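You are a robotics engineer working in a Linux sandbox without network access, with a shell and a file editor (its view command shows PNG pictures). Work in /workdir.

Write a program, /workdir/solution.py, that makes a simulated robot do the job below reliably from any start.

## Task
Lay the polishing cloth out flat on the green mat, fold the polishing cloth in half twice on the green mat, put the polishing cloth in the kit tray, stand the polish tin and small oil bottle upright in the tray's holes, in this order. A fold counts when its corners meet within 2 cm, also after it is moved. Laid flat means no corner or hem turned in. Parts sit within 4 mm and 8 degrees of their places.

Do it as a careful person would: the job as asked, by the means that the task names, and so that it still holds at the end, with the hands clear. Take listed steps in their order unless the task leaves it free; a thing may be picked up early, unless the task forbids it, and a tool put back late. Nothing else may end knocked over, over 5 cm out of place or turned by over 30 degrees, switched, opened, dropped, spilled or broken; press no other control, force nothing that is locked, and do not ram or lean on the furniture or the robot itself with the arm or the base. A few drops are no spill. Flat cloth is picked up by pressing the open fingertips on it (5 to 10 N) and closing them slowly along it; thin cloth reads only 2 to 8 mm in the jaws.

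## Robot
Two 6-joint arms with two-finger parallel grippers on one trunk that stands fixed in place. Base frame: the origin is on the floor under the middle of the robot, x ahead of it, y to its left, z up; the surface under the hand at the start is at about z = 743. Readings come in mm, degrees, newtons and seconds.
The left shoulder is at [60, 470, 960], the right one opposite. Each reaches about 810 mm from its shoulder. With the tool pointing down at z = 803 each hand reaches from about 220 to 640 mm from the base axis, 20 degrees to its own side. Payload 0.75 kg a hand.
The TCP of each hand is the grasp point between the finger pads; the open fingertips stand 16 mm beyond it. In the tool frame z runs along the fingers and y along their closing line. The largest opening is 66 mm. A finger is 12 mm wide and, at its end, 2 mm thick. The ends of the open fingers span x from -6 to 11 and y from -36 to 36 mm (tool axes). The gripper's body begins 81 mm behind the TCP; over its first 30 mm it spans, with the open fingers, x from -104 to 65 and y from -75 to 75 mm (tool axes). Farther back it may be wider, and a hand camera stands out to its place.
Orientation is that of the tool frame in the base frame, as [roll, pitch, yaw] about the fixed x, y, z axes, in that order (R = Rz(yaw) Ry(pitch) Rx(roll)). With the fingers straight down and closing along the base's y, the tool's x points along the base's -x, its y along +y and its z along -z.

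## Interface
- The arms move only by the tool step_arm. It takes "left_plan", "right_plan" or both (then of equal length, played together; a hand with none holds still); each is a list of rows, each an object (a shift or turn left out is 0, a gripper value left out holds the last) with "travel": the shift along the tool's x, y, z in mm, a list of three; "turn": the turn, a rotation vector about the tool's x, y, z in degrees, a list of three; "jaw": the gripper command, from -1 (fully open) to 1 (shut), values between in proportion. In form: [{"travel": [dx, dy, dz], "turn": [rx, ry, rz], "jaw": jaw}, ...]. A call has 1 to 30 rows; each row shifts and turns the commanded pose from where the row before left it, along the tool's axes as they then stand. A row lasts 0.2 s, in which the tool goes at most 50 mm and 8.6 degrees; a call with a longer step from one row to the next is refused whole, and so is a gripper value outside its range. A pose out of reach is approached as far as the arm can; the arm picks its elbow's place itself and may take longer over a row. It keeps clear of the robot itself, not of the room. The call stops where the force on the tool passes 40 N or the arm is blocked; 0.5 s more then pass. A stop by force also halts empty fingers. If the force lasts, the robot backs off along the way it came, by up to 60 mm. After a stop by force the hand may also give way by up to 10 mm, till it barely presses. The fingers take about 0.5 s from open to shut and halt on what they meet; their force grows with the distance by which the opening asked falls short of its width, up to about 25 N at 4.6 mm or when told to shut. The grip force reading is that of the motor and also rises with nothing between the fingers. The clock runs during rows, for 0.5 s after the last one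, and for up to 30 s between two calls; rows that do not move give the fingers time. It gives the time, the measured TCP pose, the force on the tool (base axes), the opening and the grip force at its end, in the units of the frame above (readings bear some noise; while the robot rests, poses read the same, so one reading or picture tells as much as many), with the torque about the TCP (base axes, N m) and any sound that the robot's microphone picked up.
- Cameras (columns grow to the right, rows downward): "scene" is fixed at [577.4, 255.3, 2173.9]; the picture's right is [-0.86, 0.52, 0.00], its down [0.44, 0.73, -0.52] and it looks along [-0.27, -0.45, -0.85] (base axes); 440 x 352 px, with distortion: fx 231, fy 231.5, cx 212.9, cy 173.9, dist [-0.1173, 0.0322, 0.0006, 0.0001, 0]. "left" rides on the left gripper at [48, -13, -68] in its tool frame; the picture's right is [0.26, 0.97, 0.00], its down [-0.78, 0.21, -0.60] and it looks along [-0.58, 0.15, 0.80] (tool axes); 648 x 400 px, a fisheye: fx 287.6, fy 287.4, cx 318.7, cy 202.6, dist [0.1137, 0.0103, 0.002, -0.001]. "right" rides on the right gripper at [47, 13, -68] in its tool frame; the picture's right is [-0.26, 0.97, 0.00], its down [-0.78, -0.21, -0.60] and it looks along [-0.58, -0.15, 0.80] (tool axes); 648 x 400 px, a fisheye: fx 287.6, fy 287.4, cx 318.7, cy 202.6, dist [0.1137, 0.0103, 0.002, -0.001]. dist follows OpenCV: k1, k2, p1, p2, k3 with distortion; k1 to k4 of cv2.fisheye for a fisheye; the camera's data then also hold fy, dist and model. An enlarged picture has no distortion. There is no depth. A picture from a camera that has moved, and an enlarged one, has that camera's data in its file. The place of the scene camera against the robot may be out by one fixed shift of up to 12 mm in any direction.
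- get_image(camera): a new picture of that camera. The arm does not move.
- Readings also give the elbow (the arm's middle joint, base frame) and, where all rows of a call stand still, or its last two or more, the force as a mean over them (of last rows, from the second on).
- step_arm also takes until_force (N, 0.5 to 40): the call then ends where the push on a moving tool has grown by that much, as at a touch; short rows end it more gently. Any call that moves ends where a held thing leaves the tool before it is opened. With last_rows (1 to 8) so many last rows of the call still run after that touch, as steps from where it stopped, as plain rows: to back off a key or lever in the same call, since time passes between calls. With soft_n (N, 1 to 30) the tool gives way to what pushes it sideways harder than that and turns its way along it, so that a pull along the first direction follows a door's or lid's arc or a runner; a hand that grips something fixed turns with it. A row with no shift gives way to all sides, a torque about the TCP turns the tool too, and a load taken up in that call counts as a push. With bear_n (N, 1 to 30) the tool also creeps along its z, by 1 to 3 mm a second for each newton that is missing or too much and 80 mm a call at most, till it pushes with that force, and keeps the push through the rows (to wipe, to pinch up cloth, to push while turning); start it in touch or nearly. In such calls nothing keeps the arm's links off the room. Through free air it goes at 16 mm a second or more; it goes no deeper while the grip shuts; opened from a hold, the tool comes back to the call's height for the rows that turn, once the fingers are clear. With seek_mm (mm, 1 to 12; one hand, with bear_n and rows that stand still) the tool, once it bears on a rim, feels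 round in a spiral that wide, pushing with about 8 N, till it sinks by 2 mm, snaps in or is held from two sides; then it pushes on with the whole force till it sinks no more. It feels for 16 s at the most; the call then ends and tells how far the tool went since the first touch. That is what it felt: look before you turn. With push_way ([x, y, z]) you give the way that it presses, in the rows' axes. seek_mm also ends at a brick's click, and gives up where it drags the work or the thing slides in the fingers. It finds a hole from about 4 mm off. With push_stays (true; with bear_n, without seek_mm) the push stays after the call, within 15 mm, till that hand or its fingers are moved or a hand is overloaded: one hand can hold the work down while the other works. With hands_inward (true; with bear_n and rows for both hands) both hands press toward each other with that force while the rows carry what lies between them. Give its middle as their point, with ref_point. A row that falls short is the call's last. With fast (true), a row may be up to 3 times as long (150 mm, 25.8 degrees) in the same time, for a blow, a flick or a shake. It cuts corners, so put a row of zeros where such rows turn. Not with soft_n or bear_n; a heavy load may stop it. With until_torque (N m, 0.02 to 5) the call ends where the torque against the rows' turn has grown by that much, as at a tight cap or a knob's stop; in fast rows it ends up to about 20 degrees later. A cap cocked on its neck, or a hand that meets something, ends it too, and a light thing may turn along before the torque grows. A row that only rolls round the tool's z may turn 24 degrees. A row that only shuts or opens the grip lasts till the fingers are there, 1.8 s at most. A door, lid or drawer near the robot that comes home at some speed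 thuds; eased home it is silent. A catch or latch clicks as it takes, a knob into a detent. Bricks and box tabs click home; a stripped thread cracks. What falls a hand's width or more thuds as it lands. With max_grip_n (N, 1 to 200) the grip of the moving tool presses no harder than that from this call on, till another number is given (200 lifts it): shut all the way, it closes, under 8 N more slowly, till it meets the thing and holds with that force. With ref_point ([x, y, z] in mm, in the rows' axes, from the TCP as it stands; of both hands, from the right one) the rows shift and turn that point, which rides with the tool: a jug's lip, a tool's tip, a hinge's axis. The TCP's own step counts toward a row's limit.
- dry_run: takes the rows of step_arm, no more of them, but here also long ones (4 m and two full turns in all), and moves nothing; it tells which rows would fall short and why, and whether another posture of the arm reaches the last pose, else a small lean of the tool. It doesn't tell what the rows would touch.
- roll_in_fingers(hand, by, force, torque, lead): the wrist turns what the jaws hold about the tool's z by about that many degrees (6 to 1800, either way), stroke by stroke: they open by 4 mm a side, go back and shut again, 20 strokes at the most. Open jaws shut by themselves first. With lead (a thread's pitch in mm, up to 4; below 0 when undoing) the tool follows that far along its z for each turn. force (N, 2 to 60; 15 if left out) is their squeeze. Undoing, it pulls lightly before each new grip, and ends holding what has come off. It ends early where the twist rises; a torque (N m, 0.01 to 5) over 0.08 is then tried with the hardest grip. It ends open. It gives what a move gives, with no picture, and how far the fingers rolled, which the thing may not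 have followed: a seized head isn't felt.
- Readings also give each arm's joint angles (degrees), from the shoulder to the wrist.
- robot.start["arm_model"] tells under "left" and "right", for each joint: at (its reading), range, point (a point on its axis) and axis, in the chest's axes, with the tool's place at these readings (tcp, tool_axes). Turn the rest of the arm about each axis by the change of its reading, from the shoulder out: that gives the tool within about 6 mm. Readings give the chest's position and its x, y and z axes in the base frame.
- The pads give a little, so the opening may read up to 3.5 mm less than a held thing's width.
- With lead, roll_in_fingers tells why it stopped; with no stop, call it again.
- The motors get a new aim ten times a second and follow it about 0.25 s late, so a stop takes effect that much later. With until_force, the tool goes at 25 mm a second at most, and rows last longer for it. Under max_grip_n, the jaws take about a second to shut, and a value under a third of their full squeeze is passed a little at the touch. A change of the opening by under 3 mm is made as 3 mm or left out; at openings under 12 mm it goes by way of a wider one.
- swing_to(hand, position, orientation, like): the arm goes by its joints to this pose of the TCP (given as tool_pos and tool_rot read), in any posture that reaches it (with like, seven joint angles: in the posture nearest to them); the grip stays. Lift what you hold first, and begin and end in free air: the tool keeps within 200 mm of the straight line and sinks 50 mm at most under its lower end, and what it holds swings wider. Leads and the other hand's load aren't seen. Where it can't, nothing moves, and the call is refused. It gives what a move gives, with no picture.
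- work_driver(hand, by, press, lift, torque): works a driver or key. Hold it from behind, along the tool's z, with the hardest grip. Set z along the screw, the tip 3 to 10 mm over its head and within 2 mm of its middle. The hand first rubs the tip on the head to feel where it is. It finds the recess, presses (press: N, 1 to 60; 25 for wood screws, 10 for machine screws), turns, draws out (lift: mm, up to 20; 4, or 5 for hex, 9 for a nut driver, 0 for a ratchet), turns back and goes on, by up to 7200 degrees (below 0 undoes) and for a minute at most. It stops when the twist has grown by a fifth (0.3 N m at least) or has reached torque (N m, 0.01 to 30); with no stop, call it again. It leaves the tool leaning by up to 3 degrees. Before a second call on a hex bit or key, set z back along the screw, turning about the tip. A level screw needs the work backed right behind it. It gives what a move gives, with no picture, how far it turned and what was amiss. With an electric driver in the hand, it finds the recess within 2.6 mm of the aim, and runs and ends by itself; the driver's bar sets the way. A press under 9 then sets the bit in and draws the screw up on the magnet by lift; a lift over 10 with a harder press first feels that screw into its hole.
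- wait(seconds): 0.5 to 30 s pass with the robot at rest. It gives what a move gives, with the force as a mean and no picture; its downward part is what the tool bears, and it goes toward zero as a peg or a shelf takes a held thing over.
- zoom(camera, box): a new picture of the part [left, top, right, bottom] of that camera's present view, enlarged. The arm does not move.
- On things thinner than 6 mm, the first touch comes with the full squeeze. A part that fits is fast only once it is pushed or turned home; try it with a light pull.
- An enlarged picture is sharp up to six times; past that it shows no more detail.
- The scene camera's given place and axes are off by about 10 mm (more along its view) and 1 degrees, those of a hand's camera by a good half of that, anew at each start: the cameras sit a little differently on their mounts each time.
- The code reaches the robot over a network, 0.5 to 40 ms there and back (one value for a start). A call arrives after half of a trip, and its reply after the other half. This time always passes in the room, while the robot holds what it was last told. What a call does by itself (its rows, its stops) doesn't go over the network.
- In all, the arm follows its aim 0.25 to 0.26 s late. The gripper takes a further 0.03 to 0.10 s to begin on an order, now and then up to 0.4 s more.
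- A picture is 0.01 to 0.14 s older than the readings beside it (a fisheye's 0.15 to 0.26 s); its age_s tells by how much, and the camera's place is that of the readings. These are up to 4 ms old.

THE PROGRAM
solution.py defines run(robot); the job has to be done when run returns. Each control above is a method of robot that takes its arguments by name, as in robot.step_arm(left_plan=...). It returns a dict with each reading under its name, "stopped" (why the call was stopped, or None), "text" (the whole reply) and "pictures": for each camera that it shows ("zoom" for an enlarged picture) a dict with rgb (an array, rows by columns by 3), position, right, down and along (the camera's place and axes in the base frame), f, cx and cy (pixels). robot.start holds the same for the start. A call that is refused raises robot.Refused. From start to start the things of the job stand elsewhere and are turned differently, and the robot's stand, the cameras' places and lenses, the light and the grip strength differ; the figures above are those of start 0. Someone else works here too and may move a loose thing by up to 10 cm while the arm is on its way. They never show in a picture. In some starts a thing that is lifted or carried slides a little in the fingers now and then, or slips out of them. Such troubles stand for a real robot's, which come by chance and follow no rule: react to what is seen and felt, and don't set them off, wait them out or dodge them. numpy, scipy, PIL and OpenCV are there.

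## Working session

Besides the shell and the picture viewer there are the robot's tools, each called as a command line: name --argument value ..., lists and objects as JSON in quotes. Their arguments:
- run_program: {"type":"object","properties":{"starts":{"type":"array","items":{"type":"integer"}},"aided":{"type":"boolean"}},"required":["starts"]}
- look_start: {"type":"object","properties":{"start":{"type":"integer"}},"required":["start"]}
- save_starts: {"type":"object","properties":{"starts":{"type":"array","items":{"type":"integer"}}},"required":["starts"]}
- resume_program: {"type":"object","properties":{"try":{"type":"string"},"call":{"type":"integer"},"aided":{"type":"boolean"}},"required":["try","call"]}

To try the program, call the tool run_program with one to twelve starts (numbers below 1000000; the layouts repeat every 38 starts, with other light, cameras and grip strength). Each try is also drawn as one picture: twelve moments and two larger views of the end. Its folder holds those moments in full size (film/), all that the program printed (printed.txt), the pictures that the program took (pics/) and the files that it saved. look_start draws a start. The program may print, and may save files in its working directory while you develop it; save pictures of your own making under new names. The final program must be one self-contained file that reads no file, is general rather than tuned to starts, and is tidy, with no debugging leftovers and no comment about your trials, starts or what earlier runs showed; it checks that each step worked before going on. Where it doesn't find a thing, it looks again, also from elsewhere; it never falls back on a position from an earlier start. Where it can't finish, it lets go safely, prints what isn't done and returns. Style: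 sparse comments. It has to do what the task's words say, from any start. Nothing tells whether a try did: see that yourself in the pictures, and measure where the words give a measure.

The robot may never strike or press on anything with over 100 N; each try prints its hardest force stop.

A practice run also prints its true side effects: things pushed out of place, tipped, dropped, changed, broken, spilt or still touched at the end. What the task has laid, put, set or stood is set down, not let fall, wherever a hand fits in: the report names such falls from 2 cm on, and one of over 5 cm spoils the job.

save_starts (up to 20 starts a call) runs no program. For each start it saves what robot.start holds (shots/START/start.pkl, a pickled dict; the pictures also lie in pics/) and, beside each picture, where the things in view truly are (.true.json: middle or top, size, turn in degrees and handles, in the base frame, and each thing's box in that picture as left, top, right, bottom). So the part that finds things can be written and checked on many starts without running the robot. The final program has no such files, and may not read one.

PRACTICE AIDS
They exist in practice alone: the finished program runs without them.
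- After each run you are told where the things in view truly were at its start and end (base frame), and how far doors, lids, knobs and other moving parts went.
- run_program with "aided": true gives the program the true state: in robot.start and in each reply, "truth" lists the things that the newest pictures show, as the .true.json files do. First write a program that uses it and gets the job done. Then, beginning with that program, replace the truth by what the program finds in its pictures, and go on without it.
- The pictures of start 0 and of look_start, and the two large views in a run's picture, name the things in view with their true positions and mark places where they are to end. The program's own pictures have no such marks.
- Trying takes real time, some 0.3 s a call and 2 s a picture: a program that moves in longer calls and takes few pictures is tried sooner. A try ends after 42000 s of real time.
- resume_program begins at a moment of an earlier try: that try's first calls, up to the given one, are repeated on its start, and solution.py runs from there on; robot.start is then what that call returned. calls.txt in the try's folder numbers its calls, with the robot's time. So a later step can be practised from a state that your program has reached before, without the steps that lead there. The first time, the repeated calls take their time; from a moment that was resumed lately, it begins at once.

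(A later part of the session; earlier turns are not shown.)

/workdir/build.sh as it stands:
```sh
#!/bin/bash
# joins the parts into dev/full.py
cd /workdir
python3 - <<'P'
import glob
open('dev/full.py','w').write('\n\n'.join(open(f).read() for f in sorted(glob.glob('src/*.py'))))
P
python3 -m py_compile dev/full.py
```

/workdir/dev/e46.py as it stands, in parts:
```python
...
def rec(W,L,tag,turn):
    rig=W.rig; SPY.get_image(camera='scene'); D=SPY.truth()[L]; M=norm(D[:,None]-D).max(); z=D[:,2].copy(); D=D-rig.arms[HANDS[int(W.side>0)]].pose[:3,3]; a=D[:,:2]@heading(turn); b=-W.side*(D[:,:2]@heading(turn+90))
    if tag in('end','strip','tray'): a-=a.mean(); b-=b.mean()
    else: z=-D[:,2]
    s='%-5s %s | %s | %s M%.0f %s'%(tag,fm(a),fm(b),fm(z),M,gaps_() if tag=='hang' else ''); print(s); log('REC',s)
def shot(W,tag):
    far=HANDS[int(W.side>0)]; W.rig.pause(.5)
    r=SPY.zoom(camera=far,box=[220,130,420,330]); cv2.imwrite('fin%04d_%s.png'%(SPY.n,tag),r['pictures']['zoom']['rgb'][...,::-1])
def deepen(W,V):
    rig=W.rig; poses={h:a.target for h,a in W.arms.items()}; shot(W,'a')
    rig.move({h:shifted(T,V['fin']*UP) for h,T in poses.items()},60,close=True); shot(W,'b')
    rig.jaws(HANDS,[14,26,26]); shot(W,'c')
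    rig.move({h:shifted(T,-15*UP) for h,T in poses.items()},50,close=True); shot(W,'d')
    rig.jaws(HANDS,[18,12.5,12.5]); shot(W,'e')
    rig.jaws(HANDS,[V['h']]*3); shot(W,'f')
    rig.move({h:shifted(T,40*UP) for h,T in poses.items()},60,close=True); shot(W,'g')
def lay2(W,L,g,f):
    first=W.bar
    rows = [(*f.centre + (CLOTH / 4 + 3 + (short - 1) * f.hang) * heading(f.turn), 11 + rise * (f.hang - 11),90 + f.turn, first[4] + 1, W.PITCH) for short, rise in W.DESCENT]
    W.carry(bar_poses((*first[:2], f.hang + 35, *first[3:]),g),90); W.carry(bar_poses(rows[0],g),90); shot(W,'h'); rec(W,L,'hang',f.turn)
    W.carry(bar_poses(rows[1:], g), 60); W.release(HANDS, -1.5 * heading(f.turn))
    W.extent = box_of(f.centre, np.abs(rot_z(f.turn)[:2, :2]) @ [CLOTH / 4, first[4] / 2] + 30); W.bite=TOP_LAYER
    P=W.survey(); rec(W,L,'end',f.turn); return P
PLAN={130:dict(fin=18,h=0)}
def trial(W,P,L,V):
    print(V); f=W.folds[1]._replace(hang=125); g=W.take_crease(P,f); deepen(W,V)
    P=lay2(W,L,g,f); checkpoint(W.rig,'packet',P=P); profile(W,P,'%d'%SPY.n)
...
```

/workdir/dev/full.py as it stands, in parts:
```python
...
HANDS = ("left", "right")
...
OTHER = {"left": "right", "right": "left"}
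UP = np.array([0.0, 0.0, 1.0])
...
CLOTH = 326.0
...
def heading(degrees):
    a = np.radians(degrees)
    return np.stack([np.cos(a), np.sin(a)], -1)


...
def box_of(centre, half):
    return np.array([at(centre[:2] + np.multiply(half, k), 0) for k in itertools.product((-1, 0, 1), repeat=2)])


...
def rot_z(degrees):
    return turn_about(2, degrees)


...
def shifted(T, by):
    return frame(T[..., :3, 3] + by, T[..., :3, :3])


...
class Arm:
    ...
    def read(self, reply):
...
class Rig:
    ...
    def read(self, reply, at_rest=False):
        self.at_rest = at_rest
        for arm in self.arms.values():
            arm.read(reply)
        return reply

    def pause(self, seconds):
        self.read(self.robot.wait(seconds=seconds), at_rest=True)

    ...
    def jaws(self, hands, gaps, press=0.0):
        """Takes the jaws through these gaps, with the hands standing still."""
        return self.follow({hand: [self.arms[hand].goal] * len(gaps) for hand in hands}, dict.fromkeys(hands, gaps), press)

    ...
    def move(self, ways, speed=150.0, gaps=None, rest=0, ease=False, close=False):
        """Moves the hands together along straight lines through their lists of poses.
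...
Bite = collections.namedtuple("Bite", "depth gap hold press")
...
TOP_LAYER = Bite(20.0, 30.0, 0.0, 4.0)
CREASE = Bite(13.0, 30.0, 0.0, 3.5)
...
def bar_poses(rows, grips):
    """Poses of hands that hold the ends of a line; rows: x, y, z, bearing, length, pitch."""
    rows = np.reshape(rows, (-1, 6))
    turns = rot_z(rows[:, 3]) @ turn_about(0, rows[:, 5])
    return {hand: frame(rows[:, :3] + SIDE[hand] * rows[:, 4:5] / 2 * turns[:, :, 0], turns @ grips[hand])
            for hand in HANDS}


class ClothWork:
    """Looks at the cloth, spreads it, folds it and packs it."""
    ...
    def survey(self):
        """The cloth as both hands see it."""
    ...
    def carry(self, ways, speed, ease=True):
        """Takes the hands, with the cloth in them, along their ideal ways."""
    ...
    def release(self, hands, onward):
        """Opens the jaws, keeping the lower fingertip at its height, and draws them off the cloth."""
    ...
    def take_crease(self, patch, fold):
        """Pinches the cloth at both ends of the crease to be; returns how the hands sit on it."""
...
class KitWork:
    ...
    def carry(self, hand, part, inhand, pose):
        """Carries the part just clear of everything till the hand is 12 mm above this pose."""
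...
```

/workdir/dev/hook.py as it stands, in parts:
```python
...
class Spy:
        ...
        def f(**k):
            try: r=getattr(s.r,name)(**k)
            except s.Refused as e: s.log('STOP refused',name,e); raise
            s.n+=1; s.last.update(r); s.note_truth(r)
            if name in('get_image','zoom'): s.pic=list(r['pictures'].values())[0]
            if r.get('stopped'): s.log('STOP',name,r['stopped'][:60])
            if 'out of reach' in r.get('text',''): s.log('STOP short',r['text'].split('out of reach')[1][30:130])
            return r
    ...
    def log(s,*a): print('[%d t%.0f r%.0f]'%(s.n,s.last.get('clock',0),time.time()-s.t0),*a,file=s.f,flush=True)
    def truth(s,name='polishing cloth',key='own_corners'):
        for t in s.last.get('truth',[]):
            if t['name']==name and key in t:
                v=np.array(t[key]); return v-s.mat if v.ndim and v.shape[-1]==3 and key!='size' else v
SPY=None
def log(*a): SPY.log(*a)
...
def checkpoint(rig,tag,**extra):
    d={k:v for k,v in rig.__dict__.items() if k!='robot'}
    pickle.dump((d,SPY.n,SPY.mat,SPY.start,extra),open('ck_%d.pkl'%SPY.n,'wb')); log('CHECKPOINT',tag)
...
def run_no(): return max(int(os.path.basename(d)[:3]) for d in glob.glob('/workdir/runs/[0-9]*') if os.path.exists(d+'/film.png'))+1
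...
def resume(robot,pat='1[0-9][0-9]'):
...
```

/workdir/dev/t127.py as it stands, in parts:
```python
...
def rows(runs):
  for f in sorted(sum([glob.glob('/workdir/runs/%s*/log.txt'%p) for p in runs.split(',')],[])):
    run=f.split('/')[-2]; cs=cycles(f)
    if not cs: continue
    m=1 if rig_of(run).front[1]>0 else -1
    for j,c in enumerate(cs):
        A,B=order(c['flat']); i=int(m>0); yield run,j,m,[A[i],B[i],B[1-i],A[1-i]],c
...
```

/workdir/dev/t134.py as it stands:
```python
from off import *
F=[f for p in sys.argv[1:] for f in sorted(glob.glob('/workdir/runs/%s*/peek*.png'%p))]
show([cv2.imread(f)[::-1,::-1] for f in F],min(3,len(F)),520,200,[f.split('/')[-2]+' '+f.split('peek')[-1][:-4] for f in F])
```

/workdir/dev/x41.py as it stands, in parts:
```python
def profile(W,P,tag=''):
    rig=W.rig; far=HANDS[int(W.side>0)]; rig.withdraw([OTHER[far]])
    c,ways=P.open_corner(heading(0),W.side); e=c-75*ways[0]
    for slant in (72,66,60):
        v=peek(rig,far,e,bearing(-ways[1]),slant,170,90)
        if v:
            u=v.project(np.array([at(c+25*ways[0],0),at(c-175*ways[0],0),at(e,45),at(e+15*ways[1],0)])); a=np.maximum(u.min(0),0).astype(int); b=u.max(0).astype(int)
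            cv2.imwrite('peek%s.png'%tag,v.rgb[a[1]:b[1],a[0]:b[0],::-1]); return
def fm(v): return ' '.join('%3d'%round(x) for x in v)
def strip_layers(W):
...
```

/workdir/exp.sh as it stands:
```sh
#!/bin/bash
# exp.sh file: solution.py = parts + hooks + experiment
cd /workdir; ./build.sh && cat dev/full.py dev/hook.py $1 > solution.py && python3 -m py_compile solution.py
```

resume_program --try "129_start45" --call 147 --aided true

```text
start 45: the program ran to its end; ended at 257 s after 28 calls; force stops 0; side effects: care cloth is still touched; picture: runs/133_start45/film.png
truly, at the start (base frame, mm): polishing cloth middle [419.0, -140.0, 759.0], its own corners [[383.0, -40.0, 744.0], [418.0, -135.0, 744.0], [520.0, -235.0, 744.0], [349.0, -121.0, 744.0]], 27% lying open; green mat top [393.0, -69.0, 743.0], turned -90.0 degrees; kit tray top [314.0, -454.0, 745.0], turned -90.0 degrees; polish tin middle [251.0, 242.0, 754.0], turned 137.0 degrees; small oil bottle middle [504.0, 246.0, 777.0], turned 69.0 degrees; kit tray middle [353.0, -454.0, 755.0], turned -90.0 degrees
truly, at the end (base frame, mm): polishing cloth middle [440.0, -41.0, 748.0], its own corners [[520.0, 103.0, 748.0], [519.0, -186.0, 746.0], [522.0, -186.0, 744.0], [516.0, 109.0, 744.0]], 46% lying open; green mat top [393.0, -69.0, 743.0], turned -90.0 degrees; kit tray top [314.0, -454.0, 745.0], turned -90.0 degrees; polish tin middle [251.0, 242.0, 754.0], turned 137.0 degrees; small oil bottle middle [504.0, 246.0, 777.0], turned 69.0 degrees; kit tray middle [353.0, -454.0, 755.0], turned -90.0 degrees
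(13, 40, 0, 7)
0    outer 0 0 inner 0 0 gaps 39.6 40.0 z 3.7 7.5
p    outer 1 0 inner 0 0 gaps 39.6 40.0 z 2.9 6.9
(35, 30) outer 7 5 inner 7 5 gaps 30.0 30.3 z 2.9 7.0
(25, 20) outer 13 10 inner 13 11 gaps 20.0 18.9 z 3.1 7.2
(15, 11) outer 15 14 inner 15 14 gaps 11.5 11.5 z 13.3 7.5
7.5  outer 17 14 inner 16 14 gaps 8.9 7.4 z 3.5 7.2
4.3  outer 17 15 inner 16 14 gaps 8.1 4.8 z 3.5 7.2
0    outer 17 15 inner 16 14 gaps 8.1 3.0 z 3.5 7.3
off  outer 17 15 inner 16 14 gaps 8.1 2.6 z 3.9 7.4
up   outer 18 19 inner 18 15 gaps 8.1 2.6 z 20.5 22.3
```

```bash
cd /workdir; python3 - <<'E'
s=open('dev/e46.py').read()
s=s.replace("PLAN={130:dict(fin=18,h=0)}","PLAN={134:dict(b=(13,30,0,10),hang=148),135:dict(b=(13,30,0,10),hang=135,fin=12,h=0)}")
s=s.replace("print(V); f=W.folds[1]._replace(hang=125); g=W.take_crease(P,f); deepen(W,V)","global CREASE\n    print(V); CREASE=Bite(*V['b']); f=W.folds[1]._replace(hang=V['hang']); g=W.take_crease(P,f)\n    if 'fin' in V: deepen(W,V)")
s=s.replace("def shot(W,tag):\n","def shot(W,tag):\n    if tag!='h': return\n")
open('dev/e46.py','w').write(s)
E
./exp.sh dev/e46.py
```

```text
(no output)
```

resume_program --try "129_start45" --call 147 --aided true

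```text
start 45: the program ran to its end; ended at 291 s after 37 calls; force stops 0; side effects: none; picture: runs/134_start45/film.png
truly, at the start (base frame, mm): polishing cloth middle [419.0, -140.0, 759.0], its own corners [[383.0, -40.0, 744.0], [418.0, -135.0, 744.0], [520.0, -235.0, 744.0], [349.0, -121.0, 744.0]], 27% lying open; green mat top [393.0, -69.0, 743.0], turned -90.0 degrees; kit tray top [314.0, -454.0, 745.0], turned -90.0 degrees; polish tin middle [251.0, 242.0, 754.0], turned 137.0 degrees; small oil bottle middle [504.0, 246.0, 777.0], turned 69.0 degrees; kit tray middle [353.0, -454.0, 755.0], turned -90.0 degrees
truly, at the end (base frame, mm): polishing cloth middle [455.0, 18.0, 749.0], its own corners [[554.0, -77.0, 748.0], [547.0, -73.0, 745.0], [466.0, 90.0, 744.0], [541.0, 128.0, 744.0]], 35% lying open; green mat top [393.0, -69.0, 743.0], turned -90.0 degrees; polish tin middle [251.0, 242.0, 754.0], turned 137.0 degrees; small oil bottle middle [504.0, 246.0, 777.0], turned 69.0 degrees; kit tray middle [353.0, -454.0, 755.0], turned -90.0 degrees; teak offcut middle [768.0, -429.0, 751.0], turned -102.0 degrees; four-slot shelf middle [383.0, 630.0, 746.0], turned -90.0 degrees; sample fob middle [554.0, 569.0, 760.0], turned -90.0 degrees; three-slot shelf middle [473.0, 630.0, 746.0], turned -90.0 degrees; yellow sample disc middle [602.0, 581.0, 773.0], turned -90.0 degrees; sample holder middle [578.0, 640.0, 748.0], turned -90.0 degrees
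{'b': (13, 30, 0, 10), 'hang': 148}
hang   17 -78  15  24 |   1 -159 -172  12 | 149 172 172 146 M201 [1.9, 2.2]
end   -12 -32  51  -7 |  91 -89 -100  98 |   2   1   1   5 M205
```

resume_program --try "129_start45" --call 147 --aided true

```text
start 45: the program ran to its end; ended at 306 s after 43 calls; force stops 0; side effects: none; picture: runs/135_start45/film.png
truly, at the start (base frame, mm): polishing cloth middle [419.0, -140.0, 759.0], its own corners [[383.0, -40.0, 744.0], [418.0, -135.0, 744.0], [520.0, -235.0, 744.0], [349.0, -121.0, 744.0]], 27% lying open; green mat top [393.0, -69.0, 743.0], turned -90.0 degrees; kit tray top [314.0, -454.0, 745.0], turned -90.0 degrees; polish tin middle [251.0, 242.0, 754.0], turned 137.0 degrees; small oil bottle middle [504.0, 246.0, 777.0], turned 69.0 degrees; kit tray middle [353.0, -454.0, 755.0], turned -90.0 degrees
truly, at the end (base frame, mm): polishing cloth middle [454.0, -25.0, 747.0], its own corners [[556.0, -74.0, 752.0], [543.0, -80.0, 744.0], [552.0, -76.0, 745.0], [558.0, -66.0, 745.0]], 26% lying open; green mat top [393.0, -69.0, 743.0], turned -90.0 degrees; polish tin middle [251.0, 242.0, 754.0], turned 137.0 degrees; small oil bottle middle [504.0, 246.0, 777.0], turned 69.0 degrees; kit tray middle [353.0, -454.0, 755.0], turned -90.0 degrees; four-slot shelf middle [383.0, 630.0, 746.0], turned -90.0 degrees; sample fob middle [554.0, 569.0, 760.0], turned -90.0 degrees; teak offcut middle [768.0, -429.0, 751.0], turned -102.0 degrees; three-slot shelf middle [473.0, 630.0, 746.0], turned -90.0 degrees; yellow sample disc middle [602.0, 581.0, 773.0], turned -90.0 degrees; red sample disc middle [602.0, 639.0, 773.0], turned -90.0 degrees; sample holder middle [578.0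, 640.0, 748.0], turned -90.0 degrees
{'b': (13, 30, 0, 10), 'hang': 135, 'fin': 12, 'h': 0}
hang  -21 -13  -6  26 |   8  11   5  17 | 132 136 138 129 M48 [3.3, 4.1]
end   -11  -1   8   4 |   2   2  -6   1 |   1   2   2   9 M21
```

```bash
cd /workdir; python3 - <<'E'
s=open('dev/e46.py').read()
s=s.replace("PLAN={","PLAN={136:dict(b=(13,30,0,10),hang=138,fin=3,h=0,pitch=-35),137:dict(b=(13,30,0,10),hang=138,fin=3,h=0,pitch=-50),")
s=s.replace("    W.carry(bar_poses(rows[1:], g), 60); W.release","    for a,b in((1,3),(3,5),(5,6),(6,8)): W.carry(bar_poses(rows[a:b], g), 60); rec(W,L,'d%d'%b,f.turn)\n    W.release")
s=s.replace("CREASE=Bite(*V['b']);","CREASE=Bite(*V['b']); W.PITCH=V.get('pitch',-35);")
open('dev/e46.py','w').write(s)
E
./exp.sh dev/e46.py
```

```text
(no output)
```

resume_program --try "129_start45" --call 147 --aided true

```text
start 45: the program ran to its end; ended at 306 s after 50 calls; force stops 0; side effects: none; picture: runs/136_start45/film.png
truly, at the start (base frame, mm): polishing cloth middle [419.0, -140.0, 759.0], its own corners [[383.0, -40.0, 744.0], [418.0, -135.0, 744.0], [520.0, -235.0, 744.0], [349.0, -121.0, 744.0]], 27% lying open; green mat top [393.0, -69.0, 743.0], turned -90.0 degrees; kit tray top [314.0, -454.0, 745.0], turned -90.0 degrees; polish tin middle [251.0, 242.0, 754.0], turned 137.0 degrees; small oil bottle middle [504.0, 246.0, 777.0], turned 69.0 degrees; kit tray middle [353.0, -454.0, 755.0], turned -90.0 degrees
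truly, at the end (base frame, mm): polishing cloth middle [450.0, -27.0, 747.0], its own corners [[551.0, -75.0, 752.0], [542.0, -81.0, 744.0], [548.0, -80.0, 746.0], [553.0, -68.0, 746.0]], 26% lying open; green mat top [393.0, -69.0, 743.0], turned -90.0 degrees; polish tin middle [251.0, 242.0, 754.0], turned 137.0 degrees; small oil bottle middle [504.0, 246.0, 777.0], turned 69.0 degrees; kit tray middle [353.0, -454.0, 755.0], turned -90.0 degrees; four-slot shelf middle [383.0, 630.0, 746.0], turned -90.0 degrees; sample fob middle [554.0, 569.0, 760.0], turned -90.0 degrees; teak offcut middle [768.0, -429.0, 751.0], turned -102.0 degrees; three-slot shelf middle [473.0, 630.0, 746.0], turned -90.0 degrees; yellow sample disc middle [602.0, 581.0, 773.0], turned -90.0 degrees; red sample disc middle [602.0, 639.0, 773.0], turned -90.0 degrees; sample holder middle [578.0, 640.0, 748.0], turned -90.0 degrees
{'b': (13, 30, 0, 10), 'hang': 138, 'fin': 3, 'h': 0, 'pitch': -35}
hang   11  17  18  33 |   9  13   3  15 | 134 137 142 130 M23 [3.7, 4.1]
d3     43  51  61  61 |   6   8  -1   8 | 119 118 119 118 M19 
d5     92 100 109 108 |   8  10   1   9 |  77  76  75  71 M18 
d6    112 119 128 127 |   9  11   2   9 |  50  48  48  43 M17 
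d8    130 136 146 141 |  13  15   4  11 |  10   8   8   2 M18 
end    -8  -2   7   3 |   2   4  -6   0 |   1   3   3   9 M17
```

resume_program --try "129_start45" --call 147 --aided true

```text
start 45: the program ran to its end; ended at 302 s after 50 calls; force stops 0; side effects: none; picture: runs/137_start45/film.png
truly, at the start (base frame, mm): polishing cloth middle [419.0, -140.0, 759.0], its own corners [[383.0, -40.0, 744.0], [418.0, -135.0, 744.0], [520.0, -235.0, 744.0], [349.0, -121.0, 744.0]], 27% lying open; green mat top [393.0, -69.0, 743.0], turned -90.0 degrees; kit tray top [314.0, -454.0, 745.0], turned -90.0 degrees; polish tin middle [251.0, 242.0, 754.0], turned 137.0 degrees; small oil bottle middle [504.0, 246.0, 777.0], turned 69.0 degrees; kit tray middle [353.0, -454.0, 755.0], turned -90.0 degrees
truly, at the end (base frame, mm): polishing cloth middle [451.0, -27.0, 747.0], its own corners [[552.0, -78.0, 752.0], [541.0, -80.0, 744.0], [547.0, -80.0, 746.0], [558.0, -61.0, 744.0]], 26% lying open; green mat top [393.0, -69.0, 743.0], turned -90.0 degrees; polish tin middle [251.0, 242.0, 754.0], turned 137.0 degrees; small oil bottle middle [504.0, 246.0, 777.0], turned 69.0 degrees; kit tray middle [353.0, -454.0, 755.0], turned -90.0 degrees; four-slot shelf middle [383.0, 630.0, 746.0], turned -90.0 degrees; sample fob middle [554.0, 569.0, 760.0], turned -90.0 degrees; teak offcut middle [768.0, -429.0, 751.0], turned -102.0 degrees; three-slot shelf middle [473.0, 630.0, 746.0], turned -90.0 degrees; yellow sample disc middle [602.0, 581.0, 773.0], turned -90.0 degrees; red sample disc middle [602.0, 639.0, 773.0], turned -90.0 degrees; sample holder middle [578.0, 640.0, 748.0], turned -90.0 degrees
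{'b': (13, 30, 0, 10), 'hang': 138, 'fin': 3, 'h': 0, 'pitch': -50}
hang    1   2  11  25 |   6  10  -5  11 | 134 136 147 131 M27 [3.3, 3.7]
d3     40  50  64  54 |   7   8  -4  10 | 118 118 118 116 M27 
d5     95 103 118 106 |   7   9  -5  10 |  76  74  76  69 M26 
d6    110 118 134 122 |   7   9  -4  10 |  50  48  50  42 M26 
d8    128 134 151 138 |  12  13  -1  12 |  10   8  10   3 M26 
end   -10  -4  13   1 |   2   4 -10   4 |   1   3   1   9 M25
```

```bash
cd /workdir/dev; python3 t134.py 135 136 137
```

```text
(no output)
```

View /workdir/pics/a.png

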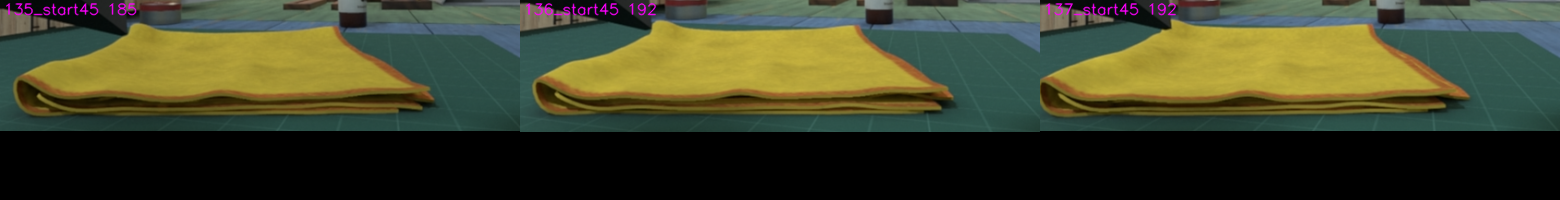

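```bash
cd /workdir; cat dev/x41.py > dev/x48.py; cat >> dev/x48.py <<'E'
def slip(W,tag):
    SPY.get_image(camera='scene'); D=SPY.truth()[W.L]; y=D[:,1]*np.sign(D[:,1]-D[:,1].mean())
    if tag=='0': W.y0=y; return
    d=W.y0-y; a=W.arms[HANDS[int(W.side>0)]]; b=W.arms[OTHER[a.hand]]
    s='%-5s '%tag+fm(d)+' gaps %.1f %.1f'%(a.gap,b.gap); log('REC',s); LOUD and print(s)
LOUD=True
def gather(W,poses,gap,hold,press):
    rig=W.rig; rig.jaws(poses,[gap]*2,[press/2,press]); n=int((gap-hold)/5+.5)
    rig.jaws(poses,list(np.linspace(gap,hold,n+1)[1:].repeat(2)),press); rig.jaws(poses,[hold]*3,[press,press,0]); slip(W,'g%d'%gap)
def scoop2(W,poses,ways,gap,hold,press):
    rig=W.rig; V=W.V; up=lambda z,v=60: rig.move({h:shifted(T,z*UP) for h,T in poses.items()},v,close=True)
    slip(W,'0'); gather(W,poses,gap,hold,press)
    if 'again' in V:
        up(V.get('up',6)); rig.jaws(poses,[14,V['again'][0],V['again'][0]]); up(0,30); slip(W,'open'); gather(W,poses,*V['again'])
    if 'fin' in V:
        up(V['fin']); rig.jaws(poses,[14,24,24]); up(V.get('low',4),50); slip(W,'open'); rig.jaws(poses,[18,12.5,*[V['h']]*3]); slip(W,'shut')
    up(20); slip(W,'up')
def fold2(W,P,V):
    global CREASE
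    keep=CREASE,ClothWork.scoop; CREASE=Bite(*V['b']); ClothWork.scoop=scoop2; W.V=V; f=W.folds[1]._replace(hang=V['hang'])
    try: g=W.take_crease(P,f)
    finally: CREASE,ClothWork.scoop=keep
    first=W.bar
    rows = [(*f.centre + (CLOTH / 4 + 3 + (short - 1) * f.hang) * heading(f.turn), 11 + rise * (f.hang - 11),90 + f.turn, first[4] + V.get('span',1), V.get('pitch',-35)) for short, rise in W.DESCENT]
    W.carry(bar_poses((*first[:2], f.hang + 35, *first[3:]),g),90); rec(W,W.L,'lift',first[3]-90); W.carry(bar_poses(rows[0],g),90); W.rig.pause(.5); rec(W,W.L,'hang',f.turn)
    W.carry(bar_poses(rows[1:], g), 60); W.release(HANDS, -1.5 * heading(f.turn))
    W.extent = box_of(f.centre, np.abs(rot_z(f.turn)[:2, :2]) @ [CLOTH / 4, first[4] / 2] + 30); W.bite=TOP_LAYER
    P=W.survey(); rec(W,W.L,'end',f.turn); return P
E
sed -i 's/ print(s); log(.REC.,s)/ LOUD and print(s); log("REC",s)/' dev/x48.py
cat dev/x48.py > dev/e48.py; cat >> dev/e48.py <<'E'
PLAN={138:dict(b=(13,60,0,10),hang=133),139:dict(b=(13,30,7,10),again=(40,0,10),hang=133),140:dict(b=(13,30,4.5,10),fin=18,h=0,hang=138)}
@guarded
def run(robot):
    global SNAP
    SNAP=False; V=PLAN[run_no()]; print(V)
    rig=resume(robot); W=ClothWork(rig); W.L=strip_layers(W); P=fold2(W,SPY.extra['P'],V); checkpoint(rig,'packet',P=P); profile(W,P,'%d'%SPY.n)
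E
./exp.sh dev/e48.py
```

```text
(no output)
```

resume_program --try "129_start45" --call 147 --aided true

```text
start 45: the program ran to its end; ended at 297 s after 38 calls; force stops 0; side effects: none; picture: runs/138_start45/film.png
truly, at the start (base frame, mm): polishing cloth middle [419.0, -140.0, 759.0], its own corners [[383.0, -40.0, 744.0], [418.0, -135.0, 744.0], [520.0, -235.0, 744.0], [349.0, -121.0, 744.0]], 27% lying open; green mat top [393.0, -69.0, 743.0], turned -90.0 degrees; kit tray top [314.0, -454.0, 745.0], turned -90.0 degrees; polish tin middle [251.0, 242.0, 754.0], turned 137.0 degrees; small oil bottle middle [504.0, 246.0, 777.0], turned 69.0 degrees; kit tray middle [353.0, -454.0, 755.0], turned -90.0 degrees
truly, at the end (base frame, mm): polishing cloth middle [456.0, -29.0, 747.0], its own corners [[555.0, -79.0, 753.0], [545.0, -84.0, 744.0], [553.0, -82.0, 746.0], [562.0, -67.0, 746.0]], 26% lying open; green mat top [393.0, -69.0, 743.0], turned -90.0 degrees; polish tin middle [251.0, 242.0, 754.0], turned 137.0 degrees; small oil bottle middle [504.0, 246.0, 777.0], turned 69.0 degrees; kit tray middle [353.0, -454.0, 755.0], turned -90.0 degrees; four-slot shelf middle [383.0, 630.0, 746.0], turned -90.0 degrees; teak offcut middle [768.0, -429.0, 751.0], turned -102.0 degrees; sample fob middle [554.0, 569.0, 760.0], turned -90.0 degrees; three-slot shelf middle [473.0, 630.0, 746.0], turned -90.0 degrees; yellow sample disc middle [602.0, 581.0, 773.0], turned -90.0 degrees; red sample disc middle [602.0, 639.0, 773.0], turned -90.0 degrees; sample holder middle [578.0, 640.0, 748.0], turned -90.0 degrees
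{'b': (13, 60, 0, 10), 'hang': 133}
g60    28  27  20  22 gaps 4.1 3.3
up     31  30  19  22 gaps 4.1 3.3
lift   12  18  17  31 |   5  14   6  16 | 137 137 147 131 M23 
hang   20  27  29  40 |  10  14   8  20 | 133 133 143 126 M24 [3.0, 4.1]
end   -10  -2  12   1 |   3   4  -8   1 |   1   3   3  10 M24
```

resume_program --try "129_start45" --call 147 --aided true

```text
start 45: the program ran to its end; ended at 300 s after 50 calls; force stops 0; side effects: none; picture: runs/139_start45/film.png
truly, at the start (base frame, mm): polishing cloth middle [419.0, -140.0, 759.0], its own corners [[383.0, -40.0, 744.0], [418.0, -135.0, 744.0], [520.0, -235.0, 744.0], [349.0, -121.0, 744.0]], 27% lying open; green mat top [393.0, -69.0, 743.0], turned -90.0 degrees; kit tray top [314.0, -454.0, 745.0], turned -90.0 degrees; polish tin middle [251.0, 242.0, 754.0], turned 137.0 degrees; small oil bottle middle [504.0, 246.0, 777.0], turned 69.0 degrees; kit tray middle [353.0, -454.0, 755.0], turned -90.0 degrees
truly, at the end (base frame, mm): polishing cloth middle [458.0, -24.0, 747.0], its own corners [[558.0, -76.0, 753.0], [548.0, -77.0, 744.0], [563.0, -64.0, 744.0], [565.0, -60.0, 744.0]], 27% lying open; green mat top [393.0, -69.0, 743.0], turned -90.0 degrees; polish tin middle [251.0, 242.0, 754.0], turned 137.0 degrees; small oil bottle middle [504.0, 246.0, 777.0], turned 69.0 degrees; kit tray middle [353.0, -454.0, 755.0], turned -90.0 degrees; four-slot shelf middle [383.0, 630.0, 746.0], turned -90.0 degrees; teak offcut middle [768.0, -429.0, 751.0], turned -102.0 degrees; sample fob middle [554.0, 569.0, 760.0], turned -90.0 degrees; three-slot shelf middle [473.0, 630.0, 746.0], turned -90.0 degrees; yellow sample disc middle [602.0, 581.0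, 773.0], turned -90.0 degrees; red sample disc middle [602.0, 639.0, 773.0], turned -90.0 degrees; sample holder middle [578.0, 640.0, 748.0], turned -90.0 degrees
{'b': (13, 30, 7, 10), 'again': (40, 0, 10), 'hang': 133}
g30    13  11   4   4 gaps 7.4 6.7
open   10   8   3   3 gaps 40.3 40.0
g40    24  18  15  21 gaps 3.3 4.4
up     24  18  19  26 gaps 3.3 4.4
lift  -13  -3  17  28 |  11   7   6  18 | 136 152 148 131 M42 
hang   -3   4   9  30 |  11   7   5  20 | 134 150 146 129 M36 [4.4, 3.3]
end   -13   6   9  -3 |   4  -3  -6   6 |   1   1   1  10 M24
```

resume_program --try "129_start45" --call 147 --aided true

```text
start 45: the program ran to its end; ended at 298 s after 46 calls; force stops 0; side effects: none; picture: runs/140_start45/film.png
truly, at the start (base frame, mm): polishing cloth middle [419.0, -140.0, 759.0], its own corners [[383.0, -40.0, 744.0], [418.0, -135.0, 744.0], [520.0, -235.0, 744.0], [349.0, -121.0, 744.0]], 27% lying open; green mat top [393.0, -69.0, 743.0], turned -90.0 degrees; kit tray top [314.0, -454.0, 745.0], turned -90.0 degrees; polish tin middle [251.0, 242.0, 754.0], turned 137.0 degrees; small oil bottle middle [504.0, 246.0, 777.0], turned 69.0 degrees; kit tray middle [353.0, -454.0, 755.0], turned -90.0 degrees
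truly, at the end (base frame, mm): polishing cloth middle [457.0, -24.0, 747.0], its own corners [[554.0, -78.0, 750.0], [543.0, -89.0, 744.0], [559.0, -73.0, 744.0], [561.0, -60.0, 745.0]], 27% lying open; green mat top [393.0, -69.0, 743.0], turned -90.0 degrees; polish tin middle [251.0, 242.0, 754.0], turned 137.0 degrees; small oil bottle middle [504.0, 246.0, 777.0], turned 69.0 degrees; kit tray middle [353.0, -454.0, 755.0], turned -90.0 degrees; four-slot shelf middle [383.0, 630.0, 746.0], turned -90.0 degrees; teak offcut middle [768.0, -429.0, 751.0], turned -102.0 degrees; sample fob middle [554.0, 569.0, 760.0], turned -90.0 degrees; three-slot shelf middle [473.0, 630.0, 746.0], turned -90.0 degrees; yellow sample disc middle [602.0, 581.0, 773.0], turned -90.0 degrees; red sample disc middle [602.0, 639.0, 773.0], turned -90.0 degrees; sample holder middle [578.0, 640.0, 748.0], turned -90.0 degrees
{'b': (13, 30, 4.5, 10), 'fin': 18, 'h': 0, 'hang': 138}
g30    12  10   7   6 gaps 4.8 3.7
open   14  10   7   7 gaps 23.7 23.7
shut   26  14  13  20 gaps 4.1 2.2
up     27  15  15  22 gaps 4.1 2.2
lift  -26  -8   2  18 |  17  15   5  19 | 133 149 148 134 M44 
hang  -23  -6   2  16 |  17  16   3  21 | 130 147 148 132 M39 [2.2, 4.1]
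end   -15   5  11  -1 |   9   0 -12   3 |   1   1   2   7 M34
```

```bash
cd /workdir/dev; python3 t134.py 138 139 140
```

```text
(no output)
```

View /workdir/pics/a.png

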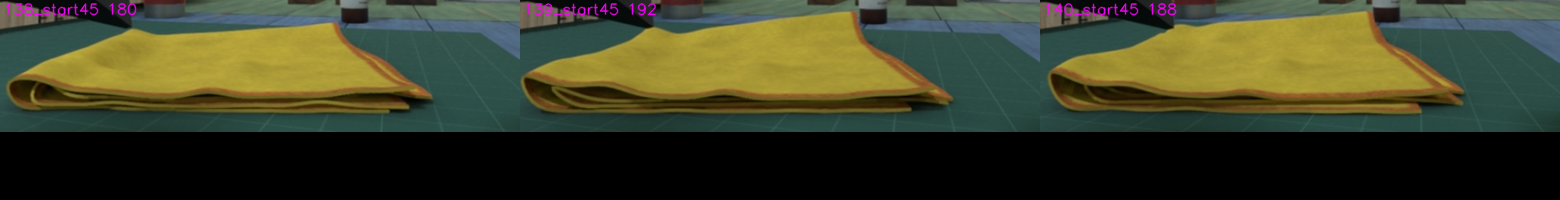

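```bash
cd /workdir; python3 - <<'E'
s=open('dev/x48.py').read()
s=s.replace("    first=W.bar\n","    first=W.bar; first[4]+=V.get('slack',0); W.carry(bar_poses(first+[0,0,5,0,0,0],g),40); slip(W,'slack'); W.carry(bar_poses(first+[0,0,35,0,0,0],g),60); slip(W,'55')\n")
open('dev/x48.py','w').write(s)
e=open('dev/e48.py').read(); e=e[e.index('PLAN='):].replace("PLAN={","PLAN={141:dict(b=(13,60,0,10),hang=133,slack=-9),142:dict(b=(13,30,0,10),fin=23,low=5,h=0,hang=138,slack=-9),143:dict(b=(5,60,0,10),hang=133,slack=-4),")
open('dev/e48.py','w').write(s+e)
E
./exp.sh dev/e48.py
```

```text
(no output)
```

resume_program --try "129_start45" --call 147 --aided true

```text
start 45: the program ran to its end; ended at 297 s after 45 calls; force stops 0; side effects: none; picture: runs/141_start45/film.png
truly, at the start (base frame, mm): polishing cloth middle [419.0, -140.0, 759.0], its own corners [[383.0, -40.0, 744.0], [418.0, -135.0, 744.0], [520.0, -235.0, 744.0], [349.0, -121.0, 744.0]], 27% lying open; green mat top [393.0, -69.0, 743.0], turned -90.0 degrees; kit tray top [314.0, -454.0, 745.0], turned -90.0 degrees; polish tin middle [251.0, 242.0, 754.0], turned 137.0 degrees; small oil bottle middle [504.0, 246.0, 777.0], turned 69.0 degrees; kit tray middle [353.0, -454.0, 755.0], turned -90.0 degrees
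truly, at the end (base frame, mm): polishing cloth middle [456.0, -23.0, 747.0], its own corners [[555.0, -76.0, 752.0], [546.0, -78.0, 744.0], [552.0, -78.0, 746.0], [565.0, -50.0, 744.0]], 27% lying open; green mat top [393.0, -69.0, 743.0], turned -90.0 degrees; polish tin middle [251.0, 242.0, 754.0], turned 137.0 degrees; small oil bottle middle [504.0, 246.0, 777.0], turned 69.0 degrees; kit tray middle [353.0, -454.0, 755.0], turned -90.0 degrees; four-slot shelf middle [383.0, 630.0, 746.0], turned -90.0 degrees; teak offcut middle [768.0, -429.0, 751.0], turned -102.0 degrees; sample fob middle [554.0, 569.0, 760.0], turned -90.0 degrees; three-slot shelf middle [473.0, 630.0, 746.0], turned -90.0 degrees; yellow sample disc middle [602.0, 581.0, 773.0], turned -90.0 degrees; red sample disc middle [602.0, 639.0, 773.0], turned -90.0 degrees; sample holder middle [578.0, 640.0, 748.0], turned -90.0 degrees
{'b': (13, 60, 0, 10), 'hang': 133, 'slack': -9}
g60    31  32  13  17 gaps 3.3 3.3
up     30  31  16  20 gaps 3.3 3.3
slack  31  32  19  23 gaps 3.3 3.3
55     48  49  39  43 gaps 3.3 3.3
lift    3   9  18  26 |  11  15  -3  16 | 137 139 155 134 M29 
hang   -9  -7   9  16 |  15  15  -2  20 | 135 137 154 133 M31 [3.0, 3.3]
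end   -11  -5  17  -1 |   4   6 -16   5 |   1   3   1   9 M34
```

resume_program --try "129_start45" --call 147 --aided true

```text
start 45: the program ran to its end; ended at 304 s after 51 calls; force stops 0; side effects: none; picture: runs/142_start45/film.png
truly, at the start (base frame, mm): polishing cloth middle [419.0, -140.0, 759.0], its own corners [[383.0, -40.0, 744.0], [418.0, -135.0, 744.0], [520.0, -235.0, 744.0], [349.0, -121.0, 744.0]], 27% lying open; green mat top [393.0, -69.0, 743.0], turned -90.0 degrees; kit tray top [314.0, -454.0, 745.0], turned -90.0 degrees; polish tin middle [251.0, 242.0, 754.0], turned 137.0 degrees; small oil bottle middle [504.0, 246.0, 777.0], turned 69.0 degrees; kit tray middle [353.0, -454.0, 755.0], turned -90.0 degrees
truly, at the end (base frame, mm): polishing cloth middle [454.0, -28.0, 747.0], its own corners [[555.0, -79.0, 752.0], [544.0, -85.0, 744.0], [551.0, -84.0, 746.0], [562.0, -59.0, 745.0]], 27% lying open; green mat top [393.0, -69.0, 743.0], turned -90.0 degrees; polish tin middle [251.0, 242.0, 754.0], turned 137.0 degrees; small oil bottle middle [504.0, 246.0, 777.0], turned 69.0 degrees; kit tray middle [353.0, -454.0, 755.0], turned -90.0 degrees; teak offcut middle [768.0, -429.0, 751.0], turned -102.0 degrees; four-slot shelf middle [383.0, 630.0, 746.0], turned -90.0 degrees; sample fob middle [554.0, 569.0, 760.0], turned -90.0 degrees; three-slot shelf middle [473.0, 630.0, 746.0], turned -90.0 degrees; yellow sample disc middle [602.0, 581.0, 773.0], turned -90.0 degrees; red sample disc middle [602.0, 639.0, 773.0], turned -90.0 degrees; sample holder middle [578.0, 640.0, 748.0], turned -90.0 degrees
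{'b': (13, 30, 0, 10), 'fin': 23, 'low': 5, 'h': 0, 'hang': 138, 'slack': -9}
g30    17  16   9   8 gaps 1.9 3.0
open   17  16  12  12 gaps 24.1 23.7
shut   26  24  15  20 gaps 4.8 3.3
up     26  24  18  23 gaps 4.8 3.3
slack  31  29  19  25 gaps 4.8 3.3
55     50  48  38  43 gaps 4.8 3.3
lift   -2  20  19  38 |  15  17   7  19 | 135 137 148 130 M41 
hang   11  15  19  30 |  15  20   4  21 | 134 135 149 130 M28 [3.0, 4.8]
end   -11  -4  15   1 |   5   6 -14   3 |   1   3   2   9 M32
```

resume_program --try "129_start45" --call 147 --aided true

```text
start 45: the program ran to its end; ended at 293 s after 38 calls; force stops 0; side effects: none; picture: runs/143_start45/film.png
truly, at the start (base frame, mm): polishing cloth middle [419.0, -140.0, 759.0], its own corners [[383.0, -40.0, 744.0], [418.0, -135.0, 744.0], [520.0, -235.0, 744.0], [349.0, -121.0, 744.0]], 27% lying open; green mat top [393.0, -69.0, 743.0], turned -90.0 degrees; kit tray top [314.0, -454.0, 745.0], turned -90.0 degrees; polish tin middle [251.0, 242.0, 754.0], turned 137.0 degrees; small oil bottle middle [504.0, 246.0, 777.0], turned 69.0 degrees; kit tray middle [353.0, -454.0, 755.0], turned -90.0 degrees
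truly, at the end (base frame, mm): polishing cloth middle [456.0, -30.0, 747.0], its own corners [[555.0, -83.0, 752.0], [545.0, -85.0, 744.0], [552.0, -82.0, 745.0], [561.0, -72.0, 744.0]], 26% lying open; green mat top [393.0, -69.0, 743.0], turned -90.0 degrees; kit tray top [314.0, -454.0, 745.0], turned -90.0 degrees; polish tin middle [251.0, 242.0, 754.0], turned 137.0 degrees; small oil bottle middle [504.0, 246.0, 777.0], turned 69.0 degrees; kit tray middle [353.0, -454.0, 755.0], turned -90.0 degrees; four-slot shelf middle [383.0, 630.0, 746.0], turned -90.0 degrees; teak offcut middle [768.0, -429.0, 751.0], turned -102.0 degrees; sample fob middle [554.0, 569.0, 760.0], turned -90.0 degrees; three-slot shelf middle [473.0, 630.0, 746.0], turned -90.0 degrees; yellow sample disc middle [602.0, 581.0, 773.0], turned -90.0 degrees; red sample disc middle [602.0, 639.0, 773.0], turned -90.0 degrees; sample holder middle [578.0, 640.0, 748.0], turned -90.0 degrees
{'b': (5, 60, 0, 10), 'hang': 133, 'slack': -4}
g60    25  27  17  21 gaps 3.7 3.3
up     29  30  18  22 gaps 3.7 3.0
slack  37  38  19  23 gaps 3.7 3.0
55     49  50  36  40 gaps 3.7 3.0
lift    1   7   9  26 |   6   8   2  12 | 136 141 146 133 M26 
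hang   -7  -2   2  29 |   9  10   4  16 | 134 139 143 128 M37 [3.0, 3.7]
end    -9  -2  10   1 |   1   1  -5   3 |   1   2   1   9 M21
```

```bash
cd /workdir/dev; grep -n "PLAN=" e4[0-3].py e3[0-9].py | cut -c1-330; grep -n -i "across" e4[0-3].py x40.py | cut -c1-260; for d in ../runs/11[89]_* ../runs/12[0-6]_*; do echo "== $d"; head -c 420 $d/printed.txt; done
```

```text
e40.py:28:PLAN={120:(Bite(3,22,0,7),2),121:(Bite(3,22,3.3,7),2)}
e40.py:18:def crease_plan(self,patch,fold,across,roll=12,depth=4):
e40.py:23:        ROLL.update(dict.fromkeys(across,roll))
e40.py:24:        _, poses = self.best_option({hand: (edges[hand] + fold.bite.depth * ways[hand][0], ways[hand][0], fold.turn - fold.lengthwise) if hand in across else (edges[hand] + depth * ways[hand][0], lengthwise, fold.turn - fold.lengthwise, tilt)
e41.py:18:def crease_plan(self,patch,fold,across,roll=12,depth=4):
e41.py:23:        ROLL.update(dict.fromkeys(across,roll))
e41.py:24:        _, poses = self.best_option({hand: (edges[hand] + fold.bite.depth * ways[hand][0], ways[hand][0], fold.turn - fold.lengthwise) if hand in across else (edges[hand] + depth * ways[hand][0], lengthwise, fold.turn - fold.lengthwise, tilt)
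e42.py:18:def crease_plan(self,patch,fold,across,roll=12,depth=4):
e42.py:23:        ROLL.update(dict.fromkeys(across,roll))
e42.py:24:        _, poses = self.best_option({hand: (edges[hand] + fold.bite.depth * ways[hand][0], ways[hand][0], fold.turn - fold.lengthwise) if hand in across else (edges[hand] + depth * ways[hand][0], lengthwise, fold.turn - fold.lengthwise, tilt)
e43.py:18:def crease_plan(self,patch,fold,across,roll=12,depth=4):
e43.py:23:        ROLL.update(dict.fromkeys(across,roll))
e43.py:24:        _, poses = self.best_option({hand: (edges[hand] + fold.bite.depth * ways[hand][0], ways[hand][0], fold.turn - fold.lengthwise) if hand in across else (edges[hand] + depth * ways[hand][0], lengthwise, fold.turn - fold.lengthwise, tilt)
x40.py:18:def crease_plan(self,patch,fold,across,roll=12,depth=4):
x40.py:23:        ROLL.update(dict.fromkeys(across,roll))
x40.py:24:        _, poses = self.best_option({hand: (edges[hand] + fold.bite.depth * ways[hand][0], ways[hand][0], fold.turn - fold.lengthwise) if hand in across else (edges[hand] + depth * ways[hand][0], lengthwise, fold.turn - fold.lengthwise, tilt)
== ../runs/118_start42
EXC NameError("name 'note' is not defined")
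== ../runs/119_start70
EXC NameError("name 'note' is not defined")
== ../runs/120_start42
[2.1, 1.6]
M 131.20975573485381
== ../runs/121_start42
[2.8, 3.7]
M 325.1122882943676
== ../runs/122_start42
[2.8, 2.1]
M 134.7961423780369
== ../runs/123_start70
[2.0, 1.0]
M 108.1249277456406
== ../runs/124_start42
[3.0, 3.2]
== ../runs/125_start42
[3.0, 3.0]
[4.8, 5.1]
M 18.466185312619388
== ../runs/126_start42
```

```bash
cd /workdir; sed -n 1,75p src/b_arm.py; grep -n "^def \|^[A-Z_]* = " src/a_geometry.py | cut -c1-110 | tr '\n' ';'; cat dev/t104.py
```

```text
# ---------------------------------------------------------------- arms

class Arm:
    """Kinematics of one arm, as read and as calibrated against the mat."""

    # joint offsets, camera mount shift and turn, sag of shoulder and elbow
    PRIOR = np.array([1.2, 1, 1, 3, 2, 3, 6, 6, 10, 0.5, 0.5, 0.5, 0.3, 0.3])
    # balls (x, y, z from the fingertips, radius) that cover the hand; the first two are the fingers
    BALLS = np.array([[0, 16, -24, 22], [0, -16, -24, 22], [0, 25, -68, 34], [0, -25, -68, 34],
                      [0, 42, -116, 42], [0, -42, -116, 42], [0, 0, -166, 48], [0, 0, -216, 48],
                      [-76, 0, -108, 40], [40, 0, -98, 28]], float)
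    RADII = np.r_[BALLS[:, 3], [55] * 4]
    # the robot keeps the other arm this much farther off the wrist
    BERTHS = np.array([0, 0, 0, 0, 0, 0, 3, 3, 0, 0, 11, 0, 0, 0])
    # how far each joint stays off its command: degrees, degrees per burden, degrees per N m
    FRICTION = np.array([0.3, 0.0, 0.25, 0.15, 0.13, 0.33])
    DRAG = np.array([0.0, 0.55, 0.27, 0.0, 0.0, 0.0])
    SAG = np.array([0.0, 0.95, 0.6, 0.0, 0.0, 0.0])
    SOFTNESS = np.array([0.3, 0.28, 0.24, 0.6, 0.24, 0.0])

    def __init__(self, hand, start):
        model = start["arm_model"][hand]
        points = np.array(model["point"])
        upper = points[3] - points[1]
        self.hand = hand
        self.spin = np.sign(model["axis"][0][2])
        self.shoulder = points[1] + np.round(start["chest position"])
        self.links = norm(upper), norm(points[5] - points[3]), norm(model["tcp"] - points[5]) + TIP
        self.crook = np.degrees(np.arccos(upper[2] / norm(upper))) - model["at"][1]
        self.stops = np.delete(model["range"], 2, 0).T
        self.low = np.maximum(self.stops[0] + 4, [-120, -30, 32, -100, 14, -168])
        self.high = np.minimum(self.stops[1] - 2, [120, 70, 165, 100, 124, 168])
        self.base = np.eye(4)
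        self.errors = np.zeros(len(self.PRIOR))
        self.read(start)
        self.mount = np.linalg.inv(self.chain(self.joints)) @ camera_frame(start["pictures"][hand])
        self.command = self.joints - 0.7 * self.SAG * self.burden(self.joints)
        self.goal = self.joints.copy()
        self.lead = np.zeros(6)
        self.bias = np.zeros(6)

    def read(self, reply):
        key = self.hand + "_"
        if key + "tool_pos" not in reply:
            return
        R = Rotation.from_euler("xyz", reply[key + "tool_rot"], degrees=True).as_matrix()
        self.joints = self.unchain(frame(reply[key + "tool_pos"] + TIP * R[:, 2], R))
        self.force = np.array(reply.get(key + "mean force", reply[key + "wrist_force"]))
        self.posture = list(reply[key + "joint angles"])
        self.gap = reply[key + "finger_gap"]

    def chain(self, q):
        """Fingertip pose in the base frame for joint angles q."""
        q = np.moveaxis(q, -1, 0)
        swivel = rot_z(self.spin * q[0])
        upper = swivel @ rot_y(q[1] + self.crook)
        fore = swivel @ rot_y(q[1] + q[2])
        tool = fore @ rot_z(self.spin * q[3]) @ rot_y(q[4]) @ rot_z(self.spin * q[5])
        tip = sum(R[..., 2] * length for R, length in zip((upper, fore, tool), self.links))
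        return frame(self.shoulder + tip, tool)

    def tool(self, q):
        return self.chain(q) @ frame(-TIP * UP)

    def unchain(self, T):
        """Joint angles for fingertip poses in the base frame; out of reach the arm is straight."""
        a, b, c = self.links
        wrist = T[..., :3, 3] - c * T[..., :3, 2] - self.shoulder
        bend = np.arccos(np.clip((norm(wrist) ** 2 - a * a - b * b) / (2 * a * b), -1, 1))
        lean = np.arctan2(norm(wrist[..., :2]), wrist[..., 2])
        lean = lean - np.arctan2(b * np.sin(bend), a + b * np.cos(bend))
        swivel, lean, bend = bearing(wrist), np.degrees(lean), np.degrees(bend)
        M = np.swapaxes(rot_z(swivel) @ rot_y(lean + bend), -1, -2) @ T[..., :3, :3]
        pitch = np.degrees(np.arccos(np.clip(M[..., 2, 2], -1, 1)))
        roll = np.degrees(np.arctan2(M[..., 2, 1], -M[..., 2, 0]))
19:HANDS = ("left", "right");20:SIDE = {"left": 1, "right": -1};21:OTHER = {"left": "right", "right": "left"};22:UP = np.array([0.0, 0.0, 1.0]);24:TIP = 16.0;25:FULL_GAP = 66.0;26:MAT_HEIGHT = 743.0;27:MAT_HALF = np.array([228.0, 238.0]);28:GRID_PITCH = 20.0;29:GRID_ORIGIN = np.array([10.0, 0.0]);30:CLOTH = 326.0;39:def unit(v):;44:def norm(v):;48:def perp(v):;52:def heading(degrees):;57:def bearing(v):;61:def wrap(degrees):;65:def at(xy, z):;69:def ring_of(centre, radius, z=0.0):;73:def box_of(centre, half):;77:def hull_of(points, margin):;83:def turn_about(axis, degrees):;95:def rot_y(degrees):;99:def rot_z(degrees):;103:def rot_vec(degrees):;107:def vec_rot(R):;111:def frame(p, R=np.eye(3)):;117:def shifted(T, by):;121:def apply(T, points):;125:def between(A, B, t):;130:def along(way, marks):;135:def leg_lengths(ways, step, turn):;141:def hand_pose(p, yaw, tilt=0.0):;146:def climb(score, start, scales, steps):;from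 t42 import *
seen=set()
for s in range(38):
    rig=ideal(s)
    if not rig or tuple(rig.mat) in seen: continue
    seen.add(tuple(rig.mat)); W=ClothWork(fake(rig)); o=[]
    _p,_r=W.pinch,W.release
    W.pinch=lambda P,*a,**k:(o.append(('P',[yt(T)[1:] for h,T in P.items()])),_p(P,*a,**k))[1]
    W.release=lambda H,*a:(o.append(('R',[lean(rig.arms[h].target) for h in H])),_r(H,*a)); W.survey=lambda:None
    try:
        W.find_edge=lambda h,g,w:g; rig.look=rig.pause=lambda *a,**k:None
        W.lay_fold(W.take_crease(patch(W.place,[163,163]),W.folds[0]),W.folds[0]); rig.withdraw()
        g=W.take_crease(patch(W.folds[0].centre,[81,163]),W.folds[1]); W.deepen(); W.lay_fold(g,W.folds[1]); rig.withdraw()
    except Failure as e: o.append(e)
    L=np.array(rig.log); print(s,rig.mat[:2].astype(int),(W.folds[0].centre+rig.mat[:2]).astype(int),str(o).translate(str.maketrans('','',"(),'")),'ap%.0f j2 %.1f'%(L[:,0].min(),L[:,1].max()))
```

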